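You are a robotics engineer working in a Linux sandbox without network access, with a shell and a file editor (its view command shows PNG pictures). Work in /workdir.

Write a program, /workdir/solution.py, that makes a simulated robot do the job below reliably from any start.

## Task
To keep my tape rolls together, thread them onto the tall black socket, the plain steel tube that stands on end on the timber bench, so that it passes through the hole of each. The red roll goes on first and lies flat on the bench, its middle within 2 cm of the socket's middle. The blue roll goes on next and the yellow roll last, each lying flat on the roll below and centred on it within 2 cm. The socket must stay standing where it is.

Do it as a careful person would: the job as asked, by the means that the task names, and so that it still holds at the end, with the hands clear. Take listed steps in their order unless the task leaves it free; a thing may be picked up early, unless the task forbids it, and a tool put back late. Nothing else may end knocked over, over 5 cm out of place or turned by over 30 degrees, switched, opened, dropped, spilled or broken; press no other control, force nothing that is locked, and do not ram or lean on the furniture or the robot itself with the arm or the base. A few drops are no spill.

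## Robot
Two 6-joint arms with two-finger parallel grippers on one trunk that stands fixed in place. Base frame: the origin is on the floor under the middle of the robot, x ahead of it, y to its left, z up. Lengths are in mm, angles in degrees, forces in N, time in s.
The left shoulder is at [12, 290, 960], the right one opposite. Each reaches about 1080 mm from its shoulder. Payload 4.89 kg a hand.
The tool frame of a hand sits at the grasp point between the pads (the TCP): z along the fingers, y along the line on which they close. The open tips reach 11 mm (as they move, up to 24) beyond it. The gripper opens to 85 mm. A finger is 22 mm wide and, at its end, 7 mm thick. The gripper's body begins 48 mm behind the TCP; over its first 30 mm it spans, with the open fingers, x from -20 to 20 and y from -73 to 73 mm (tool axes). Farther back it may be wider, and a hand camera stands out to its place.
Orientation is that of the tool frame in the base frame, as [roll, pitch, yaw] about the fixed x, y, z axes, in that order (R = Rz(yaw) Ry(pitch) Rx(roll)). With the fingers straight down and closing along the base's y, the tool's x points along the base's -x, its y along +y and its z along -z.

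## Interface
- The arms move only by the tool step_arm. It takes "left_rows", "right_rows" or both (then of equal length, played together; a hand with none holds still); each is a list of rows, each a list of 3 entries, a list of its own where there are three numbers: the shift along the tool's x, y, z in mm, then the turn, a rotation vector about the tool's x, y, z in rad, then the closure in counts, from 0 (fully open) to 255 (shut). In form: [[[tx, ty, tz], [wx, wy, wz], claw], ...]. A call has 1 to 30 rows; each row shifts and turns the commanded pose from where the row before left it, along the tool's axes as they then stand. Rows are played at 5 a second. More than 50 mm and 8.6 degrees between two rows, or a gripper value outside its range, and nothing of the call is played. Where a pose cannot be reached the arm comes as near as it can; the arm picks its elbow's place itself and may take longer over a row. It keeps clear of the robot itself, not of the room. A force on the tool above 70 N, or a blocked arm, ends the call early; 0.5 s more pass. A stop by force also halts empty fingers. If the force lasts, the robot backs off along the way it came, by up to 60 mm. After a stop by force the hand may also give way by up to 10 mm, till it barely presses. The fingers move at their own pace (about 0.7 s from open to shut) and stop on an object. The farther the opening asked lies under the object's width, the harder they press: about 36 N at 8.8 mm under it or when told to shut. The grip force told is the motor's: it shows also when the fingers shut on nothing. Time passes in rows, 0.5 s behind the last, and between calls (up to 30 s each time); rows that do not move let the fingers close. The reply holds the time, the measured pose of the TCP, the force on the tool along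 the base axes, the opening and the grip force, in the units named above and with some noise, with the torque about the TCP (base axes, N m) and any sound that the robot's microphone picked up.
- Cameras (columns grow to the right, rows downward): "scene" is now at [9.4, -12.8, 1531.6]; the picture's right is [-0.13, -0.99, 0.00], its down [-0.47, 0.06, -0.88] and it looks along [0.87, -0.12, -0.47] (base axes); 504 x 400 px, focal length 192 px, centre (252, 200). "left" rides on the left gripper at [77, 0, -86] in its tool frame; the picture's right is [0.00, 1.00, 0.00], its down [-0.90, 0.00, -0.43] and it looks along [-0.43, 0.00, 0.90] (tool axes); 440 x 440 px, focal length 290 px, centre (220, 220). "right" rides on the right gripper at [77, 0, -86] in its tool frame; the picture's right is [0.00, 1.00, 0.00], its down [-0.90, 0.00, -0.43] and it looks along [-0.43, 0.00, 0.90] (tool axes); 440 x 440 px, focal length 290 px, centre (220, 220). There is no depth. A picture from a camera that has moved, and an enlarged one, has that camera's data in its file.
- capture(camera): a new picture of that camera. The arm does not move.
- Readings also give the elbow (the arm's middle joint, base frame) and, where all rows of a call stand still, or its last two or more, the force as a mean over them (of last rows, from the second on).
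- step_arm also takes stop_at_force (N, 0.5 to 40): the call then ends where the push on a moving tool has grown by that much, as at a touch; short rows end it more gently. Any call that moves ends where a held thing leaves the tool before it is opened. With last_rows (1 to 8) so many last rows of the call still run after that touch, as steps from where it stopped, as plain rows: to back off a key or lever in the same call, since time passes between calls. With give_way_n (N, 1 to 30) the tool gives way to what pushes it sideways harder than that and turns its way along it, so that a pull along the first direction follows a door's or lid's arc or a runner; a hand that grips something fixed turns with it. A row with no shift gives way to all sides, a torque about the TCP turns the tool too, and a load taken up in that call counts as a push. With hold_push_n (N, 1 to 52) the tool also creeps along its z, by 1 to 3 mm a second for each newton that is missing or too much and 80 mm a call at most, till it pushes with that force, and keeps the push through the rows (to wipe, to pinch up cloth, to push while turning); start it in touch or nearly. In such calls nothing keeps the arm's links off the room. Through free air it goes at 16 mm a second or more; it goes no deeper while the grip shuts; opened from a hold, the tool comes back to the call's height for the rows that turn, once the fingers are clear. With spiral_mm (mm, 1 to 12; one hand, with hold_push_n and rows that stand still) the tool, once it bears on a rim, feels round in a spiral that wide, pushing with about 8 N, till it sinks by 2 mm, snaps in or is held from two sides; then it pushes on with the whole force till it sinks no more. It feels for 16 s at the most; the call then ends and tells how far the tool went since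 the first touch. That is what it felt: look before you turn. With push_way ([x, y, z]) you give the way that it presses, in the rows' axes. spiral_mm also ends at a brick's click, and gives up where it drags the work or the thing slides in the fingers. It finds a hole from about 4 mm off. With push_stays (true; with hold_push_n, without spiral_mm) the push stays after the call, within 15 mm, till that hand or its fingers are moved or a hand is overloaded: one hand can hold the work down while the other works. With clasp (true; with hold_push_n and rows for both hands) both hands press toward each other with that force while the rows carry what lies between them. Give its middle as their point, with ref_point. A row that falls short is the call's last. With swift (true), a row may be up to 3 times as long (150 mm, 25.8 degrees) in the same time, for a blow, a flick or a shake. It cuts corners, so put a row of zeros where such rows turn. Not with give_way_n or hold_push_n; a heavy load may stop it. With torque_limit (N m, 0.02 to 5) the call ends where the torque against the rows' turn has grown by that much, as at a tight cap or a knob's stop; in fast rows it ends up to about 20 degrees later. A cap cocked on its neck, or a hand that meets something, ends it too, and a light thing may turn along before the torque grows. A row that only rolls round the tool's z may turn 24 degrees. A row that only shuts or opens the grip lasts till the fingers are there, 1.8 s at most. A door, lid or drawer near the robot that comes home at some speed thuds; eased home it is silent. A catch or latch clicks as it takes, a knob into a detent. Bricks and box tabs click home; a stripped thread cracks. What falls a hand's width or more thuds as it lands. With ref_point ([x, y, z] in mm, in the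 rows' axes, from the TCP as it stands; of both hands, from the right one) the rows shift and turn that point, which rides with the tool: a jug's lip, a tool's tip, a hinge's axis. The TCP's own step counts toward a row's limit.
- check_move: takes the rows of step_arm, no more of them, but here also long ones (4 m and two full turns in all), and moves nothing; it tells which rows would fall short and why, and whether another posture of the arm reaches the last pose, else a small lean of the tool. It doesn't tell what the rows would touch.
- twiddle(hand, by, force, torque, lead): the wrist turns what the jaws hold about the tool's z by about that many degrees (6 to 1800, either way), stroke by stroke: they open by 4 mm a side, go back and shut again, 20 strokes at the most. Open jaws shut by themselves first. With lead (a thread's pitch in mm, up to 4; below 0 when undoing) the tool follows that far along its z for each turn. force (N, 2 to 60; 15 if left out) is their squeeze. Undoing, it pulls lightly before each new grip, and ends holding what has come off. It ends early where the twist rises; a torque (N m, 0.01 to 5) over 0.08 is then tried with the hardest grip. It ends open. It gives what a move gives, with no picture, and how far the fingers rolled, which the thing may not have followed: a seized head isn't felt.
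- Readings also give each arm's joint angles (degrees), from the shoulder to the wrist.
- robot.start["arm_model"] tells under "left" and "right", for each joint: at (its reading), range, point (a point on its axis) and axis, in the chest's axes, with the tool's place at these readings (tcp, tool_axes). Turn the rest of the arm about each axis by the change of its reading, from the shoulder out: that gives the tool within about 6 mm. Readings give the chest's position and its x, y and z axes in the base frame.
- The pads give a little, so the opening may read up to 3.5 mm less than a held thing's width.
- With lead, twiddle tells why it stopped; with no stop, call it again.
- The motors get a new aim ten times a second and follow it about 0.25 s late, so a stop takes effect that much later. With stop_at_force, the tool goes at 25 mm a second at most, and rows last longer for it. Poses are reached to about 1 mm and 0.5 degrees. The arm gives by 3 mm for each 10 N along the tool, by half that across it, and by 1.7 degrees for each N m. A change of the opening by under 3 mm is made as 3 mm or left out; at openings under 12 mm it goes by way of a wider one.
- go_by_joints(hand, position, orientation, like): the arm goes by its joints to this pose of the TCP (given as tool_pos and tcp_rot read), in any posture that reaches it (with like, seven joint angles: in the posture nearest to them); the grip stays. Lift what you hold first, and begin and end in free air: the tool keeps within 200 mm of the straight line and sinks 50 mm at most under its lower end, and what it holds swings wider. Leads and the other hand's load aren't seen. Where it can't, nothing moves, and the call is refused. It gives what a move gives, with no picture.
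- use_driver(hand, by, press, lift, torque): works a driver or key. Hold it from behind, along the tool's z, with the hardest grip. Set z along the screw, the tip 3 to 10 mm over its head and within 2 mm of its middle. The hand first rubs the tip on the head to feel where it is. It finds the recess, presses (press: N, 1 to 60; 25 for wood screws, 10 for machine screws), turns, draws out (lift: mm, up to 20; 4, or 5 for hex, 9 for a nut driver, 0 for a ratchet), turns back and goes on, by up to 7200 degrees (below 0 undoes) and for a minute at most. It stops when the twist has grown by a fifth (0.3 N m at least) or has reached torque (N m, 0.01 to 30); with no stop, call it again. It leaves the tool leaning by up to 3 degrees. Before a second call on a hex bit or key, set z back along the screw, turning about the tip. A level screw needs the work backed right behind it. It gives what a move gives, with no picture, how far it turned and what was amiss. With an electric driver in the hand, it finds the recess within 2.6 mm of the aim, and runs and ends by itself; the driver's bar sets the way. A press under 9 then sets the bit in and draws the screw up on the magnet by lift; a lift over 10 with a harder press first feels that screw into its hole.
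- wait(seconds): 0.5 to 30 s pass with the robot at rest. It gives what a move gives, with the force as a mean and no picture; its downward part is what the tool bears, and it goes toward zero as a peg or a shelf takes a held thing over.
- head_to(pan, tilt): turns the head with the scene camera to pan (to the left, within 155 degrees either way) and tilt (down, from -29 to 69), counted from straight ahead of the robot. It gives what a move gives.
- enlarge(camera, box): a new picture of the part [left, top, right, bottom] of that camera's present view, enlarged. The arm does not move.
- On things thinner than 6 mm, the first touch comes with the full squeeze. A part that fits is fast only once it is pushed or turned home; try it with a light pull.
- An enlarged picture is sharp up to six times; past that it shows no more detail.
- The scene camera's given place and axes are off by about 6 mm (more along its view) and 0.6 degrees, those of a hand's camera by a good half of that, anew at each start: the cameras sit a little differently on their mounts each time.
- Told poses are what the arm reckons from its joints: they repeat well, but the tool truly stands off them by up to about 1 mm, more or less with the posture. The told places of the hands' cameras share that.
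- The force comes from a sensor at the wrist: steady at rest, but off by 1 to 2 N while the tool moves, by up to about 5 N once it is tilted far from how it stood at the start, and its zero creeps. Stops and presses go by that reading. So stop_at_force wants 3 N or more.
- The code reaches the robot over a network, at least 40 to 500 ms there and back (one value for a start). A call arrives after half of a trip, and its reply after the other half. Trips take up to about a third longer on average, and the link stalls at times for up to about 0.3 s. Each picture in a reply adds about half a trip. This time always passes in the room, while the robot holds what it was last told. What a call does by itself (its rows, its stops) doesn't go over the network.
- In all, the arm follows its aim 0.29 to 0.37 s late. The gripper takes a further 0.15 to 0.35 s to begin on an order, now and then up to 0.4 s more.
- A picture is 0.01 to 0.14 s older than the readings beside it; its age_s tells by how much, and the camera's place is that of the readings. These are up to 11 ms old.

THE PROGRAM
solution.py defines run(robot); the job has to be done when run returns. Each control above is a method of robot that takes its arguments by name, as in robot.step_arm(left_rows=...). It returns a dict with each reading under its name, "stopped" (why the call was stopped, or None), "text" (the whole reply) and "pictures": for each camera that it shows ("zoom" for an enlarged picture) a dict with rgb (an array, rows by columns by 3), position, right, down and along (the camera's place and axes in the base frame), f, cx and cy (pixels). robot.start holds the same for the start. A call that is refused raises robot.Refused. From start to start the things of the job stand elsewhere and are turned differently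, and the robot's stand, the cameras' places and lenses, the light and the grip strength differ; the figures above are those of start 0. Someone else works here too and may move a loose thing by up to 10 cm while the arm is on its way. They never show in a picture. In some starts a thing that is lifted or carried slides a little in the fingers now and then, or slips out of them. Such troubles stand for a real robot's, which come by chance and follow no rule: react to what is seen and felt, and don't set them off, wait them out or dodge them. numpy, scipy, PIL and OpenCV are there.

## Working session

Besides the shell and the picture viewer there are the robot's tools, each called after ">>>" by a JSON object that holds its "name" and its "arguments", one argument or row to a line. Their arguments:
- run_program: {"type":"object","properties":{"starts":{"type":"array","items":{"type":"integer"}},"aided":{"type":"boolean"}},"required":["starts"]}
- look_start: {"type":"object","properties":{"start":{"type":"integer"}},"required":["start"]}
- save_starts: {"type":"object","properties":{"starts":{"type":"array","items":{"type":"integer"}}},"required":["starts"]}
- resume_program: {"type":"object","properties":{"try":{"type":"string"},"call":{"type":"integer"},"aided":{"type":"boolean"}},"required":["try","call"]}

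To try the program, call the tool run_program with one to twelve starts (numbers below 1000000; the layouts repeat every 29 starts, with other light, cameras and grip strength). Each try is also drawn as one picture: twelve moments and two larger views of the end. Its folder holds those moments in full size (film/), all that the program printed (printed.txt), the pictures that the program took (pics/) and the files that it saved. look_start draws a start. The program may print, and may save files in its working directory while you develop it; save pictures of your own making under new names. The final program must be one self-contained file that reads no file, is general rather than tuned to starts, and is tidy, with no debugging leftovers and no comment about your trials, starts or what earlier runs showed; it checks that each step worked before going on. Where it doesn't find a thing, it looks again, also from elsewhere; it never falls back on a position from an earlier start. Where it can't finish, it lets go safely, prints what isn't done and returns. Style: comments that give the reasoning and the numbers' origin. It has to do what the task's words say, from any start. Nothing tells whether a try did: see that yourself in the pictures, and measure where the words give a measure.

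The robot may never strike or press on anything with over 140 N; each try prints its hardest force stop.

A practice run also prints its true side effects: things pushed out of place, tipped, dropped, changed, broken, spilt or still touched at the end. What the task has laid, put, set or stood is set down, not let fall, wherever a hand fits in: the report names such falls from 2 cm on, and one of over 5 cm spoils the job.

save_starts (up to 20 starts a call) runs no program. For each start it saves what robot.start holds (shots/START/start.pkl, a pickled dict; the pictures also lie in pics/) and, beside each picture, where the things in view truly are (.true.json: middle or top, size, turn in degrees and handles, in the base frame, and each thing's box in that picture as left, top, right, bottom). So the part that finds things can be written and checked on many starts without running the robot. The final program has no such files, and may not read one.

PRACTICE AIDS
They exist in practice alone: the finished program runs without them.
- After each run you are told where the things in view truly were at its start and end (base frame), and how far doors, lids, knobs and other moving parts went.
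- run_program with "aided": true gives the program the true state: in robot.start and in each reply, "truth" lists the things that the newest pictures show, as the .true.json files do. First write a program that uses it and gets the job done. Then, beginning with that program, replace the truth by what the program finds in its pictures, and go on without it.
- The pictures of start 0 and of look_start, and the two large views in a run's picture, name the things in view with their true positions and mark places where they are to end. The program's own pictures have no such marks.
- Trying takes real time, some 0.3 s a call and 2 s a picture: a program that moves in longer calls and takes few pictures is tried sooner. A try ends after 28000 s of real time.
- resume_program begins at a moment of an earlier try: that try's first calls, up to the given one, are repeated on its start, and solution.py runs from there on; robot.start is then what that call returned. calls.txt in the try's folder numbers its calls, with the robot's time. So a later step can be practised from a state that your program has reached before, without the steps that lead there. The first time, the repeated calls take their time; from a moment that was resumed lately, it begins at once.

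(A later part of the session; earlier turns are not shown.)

>>> {"name": "run_program", "arguments": {
  "starts": [55,56,57,58,59,60,61,62,63,64]
}}

```text
start 55: the program ran to its end; ended at 222 s after 118 calls; force stops 0; side effects: none; picture: runs/025_start55/film.png
truly, at the start (base frame, mm): tape roll middle [683.0, 246.0, 1080.0], turned 153.0 degrees; tape roll middle [782.0, -98.0, 1080.0], turned 134.0 degrees; tape roll middle [651.0, 22.0, 1080.0], turned -75.0 degrees; impact socket middle [824.0, 36.0, 1107.0], turned -90.0 degrees; shop rag middle [644.0, -150.0, 1071.0], its own corners [[591.0, -51.0, 1071.0], [599.0, -250.0, 1071.0], [604.0, -252.0, 1073.0], [592.0, -54.0, 1074.0]], 52% lying open; polish tin middle [670.0, 360.0, 1130.0], turned -90.0 degrees
truly, at the end (base frame, mm): tape roll middle [821.0, 36.0, 1080.0], turned 118.0 degrees; tape roll middle [821.0, 36.0, 1099.0], turned 135.0 degrees; tape roll middle [822.0, 36.0, 1118.0], turned -80.0 degrees; impact socket middle [824.0, 36.0, 1107.0], turned -90.0 degrees; hardware pack middle [720.0, -350.0, 1125.0], turned -76.0 degrees; shop rag middle [644.0, -150.0, 1071.0], its own corners [[591.0, -51.0, 1071.0], [599.0, -250.0, 1071.0], [604.0, -252.0, 1073.0], [592.0, -54.0, 1074.0]], 52% lying open; funnel middle [670.0, 650.0, 1140.0], turned -90.0 degrees; flashlight middle [683.0, 770.0, 1088.0], turned -90.0 degrees; screwdriver middle [630.0, 840.0, 1084.0], turned -90.0 degrees; tackle box lid latch middle [783.0, 650.0, 1295.0], turned to 0.0 degrees (shut 0.0, open 70.0); wax tin middle [680.0, 520.0, 1135.0], turned -90.0 degrees; tape roll middle [823.0, -550.0, 1203.0], turned -90.0 degrees; clamp middle [900.0, -285.0, 1195.0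], turned -90.0 degrees; screwdriver middle [630.0, -670.0, 1085.0], turned -90.0 degrees
truly, parts that move: tackle box lid latch turns from 0 (shut) to 70 (open) degrees: 0 at the start, 0 to 0 on the way, 0 at the end; tackle box second drawer slides from 0 (shut) to 134 (open) mm: 0 at the start, 0 to 0 on the way, 0 at the end; tackle box top drawer slides from 0 (shut) to 134 (open) mm: 0 at the start, 0 to 0 on the way, 0 at the end; tackle box bottom drawer slides from 0 (shut) to 134 (open) mm: 0 at the start, 0 to 0 on the way, 0 at the end; black tool case lid turns from 0 (shut) to 105 (open) degrees: -0 at the start, -0 to -0 on the way, -0 at the end
the blue roll slipped out of the fingers
the yellow roll slipped out of the fingers
The red, blue and yellow rolls lie on the socket in that order.

start 56: the program ran to its end; ended at 197 s after 87 calls; force stops 0; side effects: none; picture: runs/025_start56/film.png
truly, at the start (base frame, mm): tape roll middle [740.0, 271.0, 1080.0], turned 94.0 degrees; tape roll middle [767.0, -78.0, 1080.0], turned -44.0 degrees; tape roll middle [621.0, 131.0, 1080.0], turned 70.0 degrees; impact socket middle [745.0, 43.0, 1107.0], turned -90.0 degrees; shop rag middle [644.0, -150.0, 1071.0], its own corners [[591.0, -51.0, 1071.0], [599.0, -250.0, 1071.0], [604.0, -252.0, 1073.0], [592.0, -54.0, 1074.0]], 52% lying open; polish tin middle [670.0, 360.0, 1130.0], turned -90.0 degrees
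truly, at the end (base frame, mm): tape roll middle [745.0, 43.0, 1080.0], turned 80.0 degrees; tape roll middle [744.0, 42.0, 1099.0], turned -39.0 degrees; tape roll middle [743.0, 44.0, 1118.0], turned 60.0 degrees; impact socket middle [745.0, 43.0, 1107.0], turned -90.0 degrees; hardware pack middle [720.0, -350.0, 1125.0], turned -76.0 degrees; shop rag middle [644.0, -150.0, 1071.0], its own corners [[591.0, -51.0, 1071.0], [599.0, -250.0, 1071.0], [604.0, -252.0, 1073.0], [592.0, -54.0, 1074.0]], 52% lying open; funnel middle [670.0, 650.0, 1140.0], turned -90.0 degrees; flashlight middle [683.0, 770.0, 1088.0], turned -90.0 degrees; screwdriver middle [630.0, 840.0, 1084.0], turned -90.0 degrees; tackle box lid latch middle [783.0, 650.0, 1295.0], turned to 0.0 degrees (shut 0.0, open 70.0); wax tin middle [680.0, 520.0, 1135.0], turned -90.0 degrees; tape roll middle [823.0, -550.0, 1203.0], turned -90.0 degrees; clamp middle [900.0, -285.0, 1195.0], turned -90.0 degrees; screwdriver middle [630.0, -670.0, 1085.0], turned -90.0 degrees
truly, parts that move: tackle box lid latch turns from 0 (shut) to 70 (open) degrees: 0 at the start, 0 to 0 on the way, 0 at the end; tackle box second drawer slides from 0 (shut) to 134 (open) mm: 0 at the start, 0 to 0 on the way, 0 at the end; tackle box top drawer slides from 0 (shut) to 134 (open) mm: 0 at the start, 0 to 0 on the way, 0 at the end; tackle box bottom drawer slides from 0 (shut) to 134 (open) mm: 0 at the start, 0 to 0 on the way, 0 at the end; tackle box lid turns from 0 (shut) to 95 (open) degrees: -0 at the start, -0 to -0 on the way, -0 at the end; black tool case lid turns from 0 (shut) to 105 (open) degrees: -0 at the start, -0 to -0 on the way, -0 at the end
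The red, blue and yellow rolls lie on the socket in that order.

start 57: the program ran to its end; ended at 204 s after 87 calls; force stops 0; side effects: none; picture: runs/025_start57/film.png
truly, at the start (base frame, mm): tape roll middle [768.0, 259.0, 1080.0], turned -44.0 degrees; tape roll middle [783.0, -125.0, 1080.0], turned -15.0 degrees; tape roll middle [718.0, 141.0, 1080.0], turned -7.0 degrees; impact socket middle [740.0, 25.0, 1107.0], turned -90.0 degrees; shop rag middle [644.0, -200.0, 1071.0], its own corners [[591.0, -101.0, 1071.0], [599.0, -300.0, 1071.0], [604.0, -302.0, 1073.0], [592.0, -104.0, 1074.0]], 52% lying open; polish tin middle [670.0, 310.0, 1130.0], turned -90.0 degrees
truly, at the end (base frame, mm): tape roll middle [740.0, 26.0, 1080.0], turned -65.0 degrees; tape roll middle [737.0, 27.0, 1099.0], turned -45.0 degrees; tape roll middle [736.0, 24.0, 1118.0], turned 22.0 degrees; impact socket middle [740.0, 25.0, 1107.0], turned -90.0 degrees; shop rag middle [644.0, -200.0, 1071.0], its own corners [[591.0, -101.0, 1071.0], [599.0, -300.0, 1071.0], [604.0, -302.0, 1073.0], [592.0, -104.0, 1074.0]], 52% lying open; hardware pack middle [720.0, -400.0, 1125.0], turned -76.0 degrees; screwdriver middle [630.0, 790.0, 1084.0], turned -90.0 degrees; funnel middle [670.0, 600.0, 1140.0], turned -90.0 degrees; flashlight middle [683.0, 720.0, 1088.0], turned -90.0 degrees; tackle box lid latch middle [783.0, 600.0, 1295.0], turned to 0.0 degrees (shut 0.0, open 70.0); wax tin middle [680.0, 470.0, 1135.0], turned -90.0 degrees; clamp middle [900.0, -335.0, 1195.0], turned -90.0 degrees
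truly, parts that move: tackle box top drawer slides from 0 (shut) to 134 (open) mm: 0 at the start, 0 to 0 on the way, 0 at the end; tackle box second drawer slides from 0 (shut) to 134 (open) mm: 0 at the start, 0 to 0 on the way, 0 at the end; tackle box bottom drawer slides from 0 (shut) to 134 (open) mm: 0 at the start, 0 to 0 on the way, 0 at the end; tackle box lid turns from 0 (shut) to 95 (open) degrees: -0 at the start, -0 to -0 on the way, -0 at the end; black tool case lid turns from 0 (shut) to 105 (open) degrees: -0 at the start, -0 to -0 on the way, -0 at the end; tackle box lid latch turns from 0 (shut) to 70 (open) degrees: 0 at the start, 0 to 0 on the way, 0 at the end
The red, blue and yellow rolls lie on the socket in that order.

start 58: the program ran to its end; ended at 206 s after 104 calls; force stops 0; side effects: none; picture: runs/025_start58/film.png
truly, at the start (base frame, mm): tape roll middle [772.0, 176.0, 1080.0], turned 97.0 degrees; tape roll middle [792.0, -167.0, 1080.0], turned 116.0 degrees; tape roll middle [650.0, 0.0, 1080.0], turned -90.0 degrees; impact socket middle [749.0, -19.0, 1107.0], turned -90.0 degrees; shop rag middle [644.0, -200.0, 1071.0], its own corners [[591.0, -101.0, 1071.0], [599.0, -300.0, 1071.0], [604.0, -302.0, 1073.0], [592.0, -104.0, 1074.0]], 52% lying open; polish tin middle [670.0, 310.0, 1130.0], turned -90.0 degrees
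truly, at the end (base frame, mm): tape roll middle [746.0, -19.0, 1080.0], turned 77.0 degrees; tape roll middle [747.0, -19.0, 1099.0], turned 127.0 degrees; tape roll middle [746.0, -20.0, 1118.0], turned -95.0 degrees; impact socket middle [749.0, -19.0, 1107.0], turned -90.0 degrees; shop rag middle [644.0, -200.0, 1071.0], its own corners [[591.0, -101.0, 1071.0], [599.0, -300.0, 1071.0], [604.0, -302.0, 1073.0], [592.0, -104.0, 1074.0]], 52% lying open; hardware pack middle [720.0, -400.0, 1125.0], turned -76.0 degrees; funnel middle [670.0, 600.0, 1140.0], turned -90.0 degrees; tackle box lid latch middle [783.0, 600.0, 1295.0], turned to 0.0 degrees (shut 0.0, open 70.0); wax tin middle [680.0, 470.0, 1135.0], turned -90.0 degrees; clamp middle [900.0, -335.0, 1195.0], turned -90.0 degrees
truly, parts that move: tackle box lid latch turns from 0 (shut) to 70 (open) degrees: 0 at the start, 0 to 0 on the way, 0 at the end; tackle box top drawer slides from 0 (shut) to 134 (open) mm: 0 at the start, 0 to 0 on the way, 0 at the end; tackle box second drawer slides from 0 (shut) to 134 (open) mm: 0 at the start, 0 to 0 on the way, 0 at the end; tackle box bottom drawer slides from 0 (shut) to 134 (open) mm: 0 at the start, 0 to 0 on the way, 0 at the end; black tool case lid turns from 0 (shut) to 105 (open) degrees: -0 at the start, -0 to -0 on the way, -0 at the end
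the blue roll slipped out of the fingers
The red, blue and yellow rolls lie on the socket in that order.

start 59: the program ran to its end; ended at 164 s after 85 calls; force stops 0; side effects: none; picture: runs/025_start59/film.png
truly, at the start (base frame, mm): tape roll middle [718.0, 197.0, 1080.0], turned -107.0 degrees; tape roll middle [848.0, -126.0, 1080.0], turned -100.0 degrees; tape roll middle [687.0, 74.0, 1080.0], turned 40.0 degrees; impact socket middle [856.0, -1.0, 1107.0], turned -90.0 degrees; shop rag middle [694.0, -200.0, 1071.0], its own corners [[641.0, -101.0, 1071.0], [649.0, -300.0, 1071.0], [654.0, -302.0, 1073.0], [642.0, -104.0, 1074.0]], 52% lying open; polish tin middle [720.0, 310.0, 1130.0], turned -90.0 degrees
truly, at the end (base frame, mm): tape roll middle [854.0, -1.0, 1080.0], turned -133.0 degrees; tape roll middle [853.0, -2.0, 1099.0], turned -96.0 degrees; tape roll middle [854.0, -1.0, 1118.0], turned 30.0 degrees; impact socket middle [856.0, -1.0, 1107.0], turned -90.0 degrees; shop rag middle [694.0, -200.0, 1071.0], its own corners [[641.0, -101.0, 1071.0], [649.0, -300.0, 1071.0], [654.0, -302.0, 1073.0], [642.0, -104.0, 1074.0]], 52% lying open; hardware pack middle [770.0, -400.0, 1125.0], turned -76.0 degrees; screwdriver middle [680.0, 790.0, 1084.0], turned -90.0 degrees; funnel middle [720.0, 600.0, 1140.0], turned -90.0 degrees; flashlight middle [733.0, 720.0, 1088.0], turned -90.0 degrees
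truly, parts that move: tackle box lid latch turns from 0 (shut) to 70 (open) degrees: 0 at the start, 0 to 0 on the way, 0 at the end; tackle box second drawer slides from 0 (shut) to 134 (open) mm: 0 at the start, 0 to 0 on the way, 0 at the end; tackle box top drawer slides from 0 (shut) to 134 (open) mm: 0 at the start, 0 to 0 on the way, 0 at the end; tackle box bottom drawer slides from 0 (shut) to 134 (open) mm: 0 at the start, 0 to 0 on the way, 0 at the end; black tool case lid turns from 0 (shut) to 105 (open) degrees: -0 at the start, -0 to -0 on the way, -0 at the end
The red, blue and yellow rolls lie on the socket in that order.

start 60: the program ran to its end; ended at 197 s after 101 calls; force stops 0; side effects: none; picture: runs/025_start60/film.png
truly, at the start (base frame, mm): tape roll middle [716.0, 151.0, 1080.0], turned -140.0 degrees; tape roll middle [763.0, -186.0, 1079.0], turned 156.0 degrees; tape roll middle [644.0, -63.0, 1080.0], turned 97.0 degrees; impact socket middle [799.0, -58.0, 1107.0], turned -90.0 degrees; shop rag middle [644.0, -250.0, 1071.0], its own corners [[591.0, -151.0, 1071.0], [599.0, -350.0, 1071.0], [604.0, -352.0, 1073.0], [592.0, -154.0, 1074.0]], 52% lying open; polish tin middle [670.0, 260.0, 1130.0], turned -90.0 degrees
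truly, at the end (base frame, mm): tape roll middle [798.0, -57.0, 1080.0], turned -169.0 degrees; tape roll middle [797.0, -56.0, 1099.0], turned 162.0 degrees; tape roll middle [797.0, -57.0, 1118.0], turned 94.0 degrees; impact socket middle [799.0, -58.0, 1107.0], turned -90.0 degrees; shop rag middle [644.0, -250.0, 1071.0], its own corners [[591.0, -151.0, 1071.0], [599.0, -350.0, 1071.0], [604.0, -352.0, 1073.0], [592.0, -154.0, 1074.0]], 52% lying open; hardware pack middle [720.0, -450.0, 1125.0], turned -76.0 degrees; screwdriver middle [630.0, 740.0, 1084.0], turned -90.0 degrees; flashlight middle [683.0, 670.0, 1088.0], turned -90.0 degrees; funnel middle [670.0, 550.0, 1140.0], turned -90.0 degrees; tackle box lid latch middle [783.0, 550.0, 1295.0], turned to 0.0 degrees (shut 0.0, open 70.0); bit holder middle [630.0, 950.0, 1082.0], turned -90.0 degrees; clamp middle [900.0, -385.0, 1195.0], turned -90.0 degrees
truly, parts that move: tackle box lid latch turns from 0 (shut) to 70 (open) degrees: 0 at the start, 0 to 0 on the way, 0 at the end; tackle box top drawer slides from 0 (shut) to 134 (open) mm: 0 at the start, 0 to 0 on the way, 0 at the end; tackle box second drawer slides from 0 (shut) to 134 (open) mm: 0 at the start, 0 to 0 on the way, 0 at the end; tackle box bottom drawer slides from 0 (shut) to 134 (open) mm: 0 at the start, 0 to 0 on the way, 0 at the end; black tool case lid turns from 0 (shut) to 105 (open) degrees: -0 at the start, -0 to -0 on the way, -0 at the end
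the yellow roll slipped out of the fingers
The red, blue and yellow rolls lie on the socket in that order.

start 61: the program ran to its end; ended at 278 s after 120 calls; force stops 0; side effects: none; picture: runs/025_start61/film.png
truly, at the start (base frame, mm): tape roll middle [684.0, 117.0, 1079.0], turned 44.0 degrees; tape roll middle [808.0, -279.0, 1080.0], turned -95.0 degrees; tape roll middle [651.0, -75.0, 1080.0], turned 180.0 degrees; impact socket middle [908.0, -98.0, 1107.0], turned -90.0 degrees; shop rag middle [644.0, -250.0, 1071.0], its own corners [[591.0, -151.0, 1071.0], [599.0, -350.0, 1071.0], [604.0, -352.0, 1073.0], [592.0, -154.0, 1074.0]], 52% lying open; polish tin middle [670.0, 260.0, 1130.0], turned -90.0 degrees
truly, at the end (base frame, mm): tape roll middle [907.0, -99.0, 1080.0], turned 19.0 degrees; tape roll middle [906.0, -100.0, 1099.0], turned -91.0 degrees; tape roll middle [906.0, -99.0, 1118.0], turned 170.0 degrees; impact socket middle [908.0, -98.0, 1107.0], turned -90.0 degrees; shop rag middle [644.0, -250.0, 1071.0], its own corners [[591.0, -151.0, 1071.0], [599.0, -350.0, 1071.0], [604.0, -352.0, 1073.0], [592.0, -154.0, 1074.0]], 52% lying open; hardware pack middle [720.0, -450.0, 1125.0], turned -76.0 degrees; screwdriver middle [630.0, 740.0, 1084.0], turned -90.0 degrees; flashlight middle [683.0, 670.0, 1088.0], turned -90.0 degrees; funnel middle [670.0, 550.0, 1140.0], turned -90.0 degrees; tackle box lid latch middle [783.0, 550.0, 1295.0], turned to 0.0 degrees (shut 0.0, open 70.0); clamp middle [900.0, -385.0, 1195.0], turned -90.0 degrees
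truly, parts that move: tackle box lid latch turns from 0 (shut) to 70 (open) degrees: 0 at the start, 0 to 0 on the way, 0 at the end; black tool case lid turns from 0 (shut) to 105 (open) degrees: -0 at the start, -0 to -0 on the way, -0 at the end
the blue roll slipped out of the fingers
the blue roll slipped out of the fingers
The red, blue and yellow rolls lie on the socket in that order.

start 62: the program ran to its end; ended at 193 s after 85 calls; force stops 0; side effects: none; picture: runs/025_start62/film.png
truly, at the start (base frame, mm): tape roll middle [799.0, 199.0, 1080.0], turned 75.0 degrees; tape roll middle [853.0, -115.0, 1080.0], turned 17.0 degrees; tape roll middle [708.0, -30.0, 1080.0], turned 143.0 degrees; impact socket middle [874.0, 10.0, 1107.0], turned -90.0 degrees; funnel middle [720.0, 600.0, 1140.0], turned -90.0 degrees; shop rag middle [694.0, -200.0, 1071.0], its own corners [[641.0, -101.0, 1071.0], [649.0, -300.0, 1071.0], [654.0, -302.0, 1073.0], [642.0, -104.0, 1074.0]], 52% lying open; screwdriver middle [680.0, 790.0, 1084.0], turned -90.0 degrees; wax tin middle [730.0, 470.0, 1135.0], turned -90.0 degrees; flashlight middle [733.0, 720.0, 1088.0], turned -90.0 degrees
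truly, at the end (base frame, mm): tape roll middle [871.0, 11.0, 1080.0], turned 41.0 degrees; tape roll middle [870.0, 9.0, 1099.0], turned 18.0 degrees; tape roll middle [872.0, 10.0, 1118.0], turned 142.0 degrees; impact socket middle [874.0, 10.0, 1107.0], turned -90.0 degrees; shop rag middle [694.0, -200.0, 1071.0], its own corners [[641.0, -101.0, 1071.0], [649.0, -300.0, 1071.0], [654.0, -302.0, 1073.0], [642.0, -104.0, 1074.0]], 52% lying open; hardware pack middle [770.0, -400.0, 1125.0], turned -76.0 degrees; screwdriver middle [680.0, 790.0, 1084.0], turned -90.0 degrees; funnel middle [720.0, 600.0, 1140.0], turned -90.0 degrees; flashlight middle [733.0, 720.0, 1088.0], turned -90.0 degrees
truly, parts that move: tackle box second drawer slides from 0 (shut) to 134 (open) mm: 0 at the start, 0 to 0 on the way, 0 at the end; tackle box top drawer slides from 0 (shut) to 134 (open) mm: 0 at the start, 0 to 0 on the way, 0 at the end; tackle box lid latch turns from 0 (shut) to 70 (open) degrees: 0 at the start, 0 to 0 on the way, 0 at the end; tackle box bottom drawer slides from 0 (shut) to 134 (open) mm: 0 at the start, 0 to 0 on the way, 0 at the end; black tool case lid turns from 0 (shut) to 105 (open) degrees: -0 at the start, -0 to -0 on the way, -0 at the end
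The red, blue and yellow rolls lie on the socket in that order.

start 63: the program ran to its end; ended at 314 s after 147 calls; force stops 0; side effects: none; picture: runs/025_start63/film.png
truly, at the start (base frame, mm): tape roll middle [721.0, 149.0, 1079.0], turned 105.0 degrees; tape roll middle [770.0, -192.0, 1080.0], turned 75.0 degrees; tape roll middle [649.0, -79.0, 1080.0], turned 150.0 degrees; impact socket middle [860.0, -43.0, 1107.0], turned -90.0 degrees; polish tin middle [670.0, 260.0, 1130.0], turned -90.0 degrees; shop rag middle [644.0, -250.0, 1071.0], its own corners [[591.0, -151.0, 1071.0], [599.0, -350.0, 1071.0], [604.0, -352.0, 1073.0], [592.0, -154.0, 1074.0]], 52% lying open
truly, at the end (base frame, mm): tape roll middle [860.0, -43.0, 1080.0], turned 86.0 degrees; tape roll middle [856.0, -44.0, 1099.0], turned 77.0 degrees; tape roll middle [857.0, -43.0, 1118.0], turned 145.0 degrees; impact socket middle [860.0, -43.0, 1107.0], turned -90.0 degrees; shop rag middle [644.0, -250.0, 1071.0], its own corners [[591.0, -151.0, 1071.0], [599.0, -350.0, 1071.0], [604.0, -352.0, 1073.0], [592.0, -154.0, 1074.0]], 52% lying open; hardware pack middle [720.0, -450.0, 1125.0], turned -76.0 degrees; screwdriver middle [630.0, 740.0, 1084.0], turned -90.0 degrees; flashlight middle [683.0, 670.0, 1088.0], turned -90.0 degrees; funnel middle [670.0, 550.0, 1140.0], turned -90.0 degrees; tackle box lid latch middle [783.0, 550.0, 1295.0], turned to 0.0 degrees (shut 0.0, open 70.0)
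truly, parts that move: tackle box lid latch turns from 0 (shut) to 70 (open) degrees: 0 at the start, 0 to 0 on the way, 0 at the end; tackle box second drawer slides from 0 (shut) to 134 (open) mm: 0 at the start, 0 to 0 on the way, 0 at the end; tackle box top drawer slides from 0 (shut) to 134 (open) mm: 0 at the start, 0 to 0 on the way, 0 at the end; tackle box bottom drawer slides from 0 (shut) to 134 (open) mm: 0 at the start, 0 to 0 on the way, 0 at the end; black tool case lid turns from 0 (shut) to 105 (open) degrees: -0 at the start, -0 to -0 on the way, -0 at the end
the red roll slipped out of the fingers
the blue roll slipped out of the fingers
the blue roll slipped out of the fingers
The red, blue and yellow rolls lie on the socket in that order.

start 64: the program ran to its end; ended at 201 s after 83 calls; force stops 0; side effects: none; picture: runs/025_start64/film.png
truly, at the start (base frame, mm): tape roll middle [689.0, 243.0, 1080.0], turned 75.0 degrees; tape roll middle [807.0, -91.0, 1079.0], turned -138.0 degrees; tape roll middle [662.0, 8.0, 1080.0], turned 67.0 degrees; impact socket middle [930.0, -2.0, 1107.0], turned -90.0 degrees; shop rag middle [644.0, -150.0, 1071.0], its own corners [[591.0, -51.0, 1071.0], [599.0, -250.0, 1071.0], [604.0, -252.0, 1073.0], [592.0, -54.0, 1074.0]], 52% lying open; polish tin middle [670.0, 360.0, 1130.0], turned -90.0 degrees
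truly, at the end (base frame, mm): tape roll middle [928.0, -2.0, 1080.0], turned 45.0 degrees; tape roll middle [929.0, -2.0, 1099.0], turned -138.0 degrees; tape roll middle [929.0, -2.0, 1118.0], turned 58.0 degrees; impact socket middle [930.0, -2.0, 1107.0], turned -90.0 degrees; hardware pack middle [720.0, -350.0, 1125.0], turned -76.0 degrees; shop rag middle [644.0, -150.0, 1071.0], its own corners [[591.0, -51.0, 1071.0], [599.0, -250.0, 1071.0], [604.0, -252.0, 1073.0], [592.0, -54.0, 1074.0]], 52% lying open; funnel middle [670.0, 650.0, 1140.0], turned -90.0 degrees; flashlight middle [683.0, 770.0, 1088.0], turned -90.0 degrees; screwdriver middle [630.0, 840.0, 1084.0], turned -90.0 degrees; tackle box lid latch middle [783.0, 650.0, 1295.0], turned to 0.0 degrees (shut 0.0, open 70.0); wax tin middle [680.0, 520.0, 1135.0], turned -90.0 degrees; tape roll middle [823.0, -550.0, 1203.0], turned -90.0 degrees; clamp middle [900.0, -285.0, 1195.0], turned -90.0 degrees; screwdriver middle [630.0, -670.0, 1085.0], turned -90.0 degrees
truly, parts that move: tackle box top drawer slides from 0 (shut) to 134 (open) mm: 0 at the start, 0 to 0 on the way, 0 at the end; tackle box second drawer slides from 0 (shut) to 134 (open) mm: 0 at the start, 0 to 0 on the way, 0 at the end; tackle box bottom drawer slides from 0 (shut) to 134 (open) mm: 0 at the start, 0 to 0 on the way, 0 at the end; black tool case lid turns from 0 (shut) to 105 (open) degrees: -0 at the start, -0 to -0 on the way, -0 at the end; tackle box lid latch turns from 0 (shut) to 70 (open) degrees: 0 at the start, 0 to 0 on the way, 0 at the end
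The red, blue and yellow rolls lie on the socket in that order.
```

```bash
cd /workdir && md5sum solution.py && wc -l solution.py && ls && ls -d */025* 2>/dev/null; find . -maxdepth 3 -path '*025*' | head -40
```

```text
896e36bf6d5aba7645fcf22acaa3ce31  solution.py
1112 solution.py
__pycache__
armfit.py
at.py
build.sh
col.py
dbg.txt
ed.py
evalclear.py
hooks
kin.py
log.sh
logs.py
mot.py
moved.py
pics
runs
sheet.py
shots
show.py
solution.py
src
src_v1
src_v2
src_v3
src_v4
src_v5
start0
stats.py
t1.py
t10.py
t11.py
t12.py
t13.py
t14.py
t15.py
t16.py
t17.py
t18.py
t19.py
t2.py
t20.py
t3.py
t4.py
t5.py
t6.py
t7.py
t8.py
t9.py
v
runs/025_start55
runs/025_start56
runs/025_start57
runs/025_start58
runs/025_start59
runs/025_start60
runs/025_start61
runs/025_start62
runs/025_start63
runs/025_start64
./runs/025_start63
./runs/025_start63/film
./runs/025_start63/calls.txt
./runs/025_start63/solution.py
./runs/025_start63/printed.txt
./runs/025_start63/pics
./runs/025_start63/film.png
./runs/025_start56
./runs/025_start56/film
./runs/025_start56/calls.txt
./runs/025_start56/solution.py
./runs/025_start56/printed.txt
./runs/025_start56/pics
./runs/025_start56/film.png
./runs/025_start59
./runs/025_start59/film
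./runs/025_start59/calls.txt
./runs/025_start59/solution.py
./runs/025_start59/printed.txt
./runs/025_start59/pics
./runs/025_start59/film.png
./runs/025_start55
./runs/025_start55/film
./runs/025_start55/calls.txt
./runs/025_start55/solution.py
./runs/025_start55/printed.txt
./runs/025_start55/pics
./runs/025_start55/film.png
./runs/025_start61
./runs/025_start61/film
./runs/025_start61/calls.txt
./runs/025_start61/solution.py
./runs/025_start61/printed.txt
./runs/025_start61/pics
./runs/025_start61/film.png
./runs/025_start62
./runs/025_start62/film
./runs/025_start62/calls.txt
./runs/025_start62/solution.py
./runs/025_start62/printed.txt
```

View /workdir/runs/025_start63/film.png

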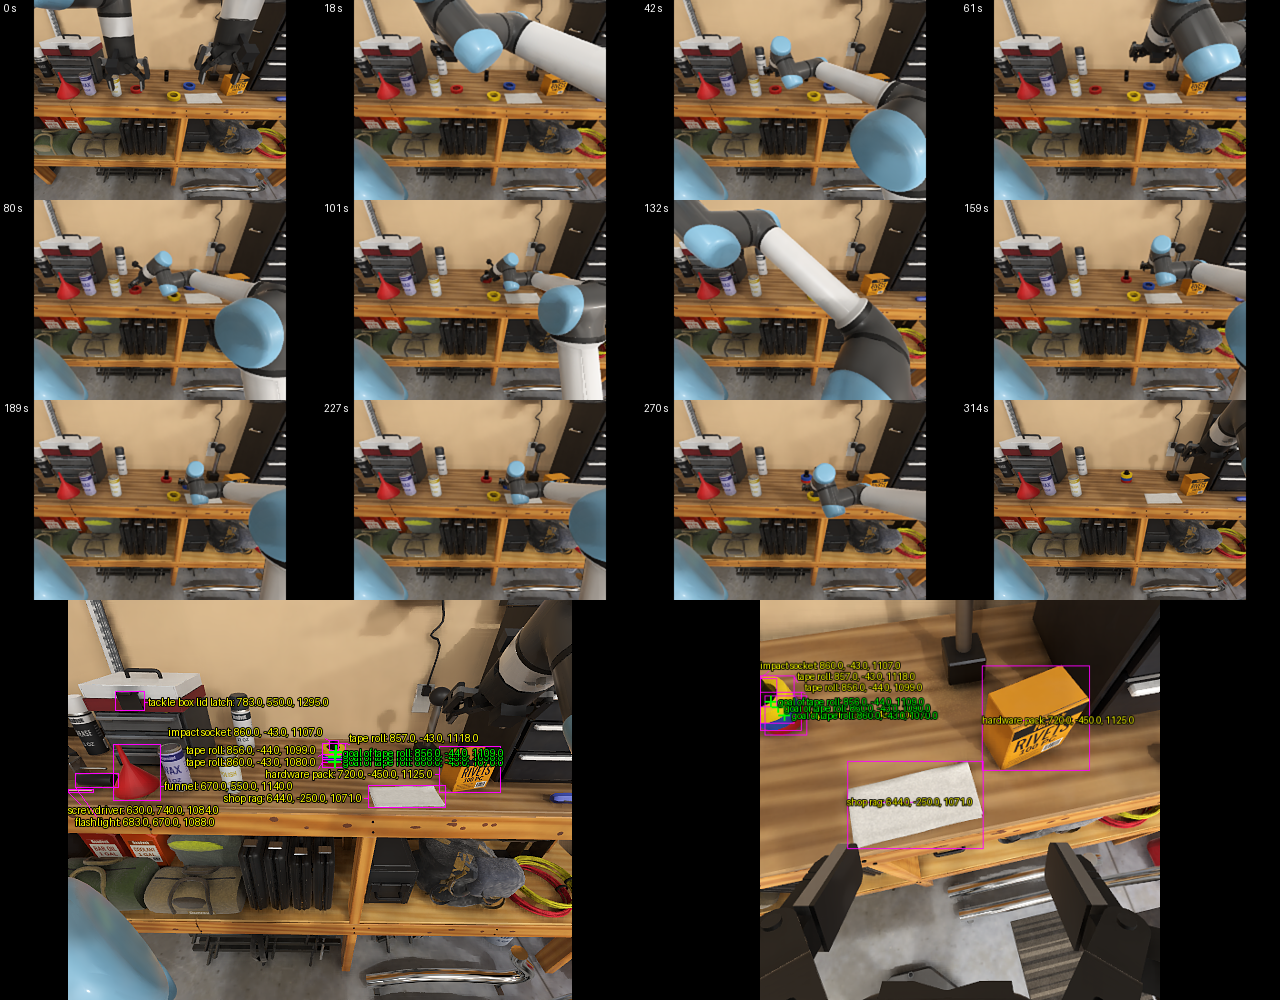

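```bash
cd /workdir && for s in 55 56 57 58 59 60 61 62 63 64; do echo "== $s"; cat runs/025_start$s/printed.txt; done
```

```text
== 55
the blue roll slipped out of the fingers
the yellow roll slipped out of the fingers
The red, blue and yellow rolls lie on the socket in that order.
== 56
The red, blue and yellow rolls lie on the socket in that order.
== 57
The red, blue and yellow rolls lie on the socket in that order.
== 58
the blue roll slipped out of the fingers
The red, blue and yellow rolls lie on the socket in that order.
== 59
The red, blue and yellow rolls lie on the socket in that order.
== 60
the yellow roll slipped out of the fingers
The red, blue and yellow rolls lie on the socket in that order.
== 61
the blue roll slipped out of the fingers
the blue roll slipped out of the fingers
The red, blue and yellow rolls lie on the socket in that order.
== 62
The red, blue and yellow rolls lie on the socket in that order.
== 63
the red roll slipped out of the fingers
the blue roll slipped out of the fingers
the blue roll slipped out of the fingers
The red, blue and yellow rolls lie on the socket in that order.
== 64
The red, blue and yellow rolls lie on the socket in that order.
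```

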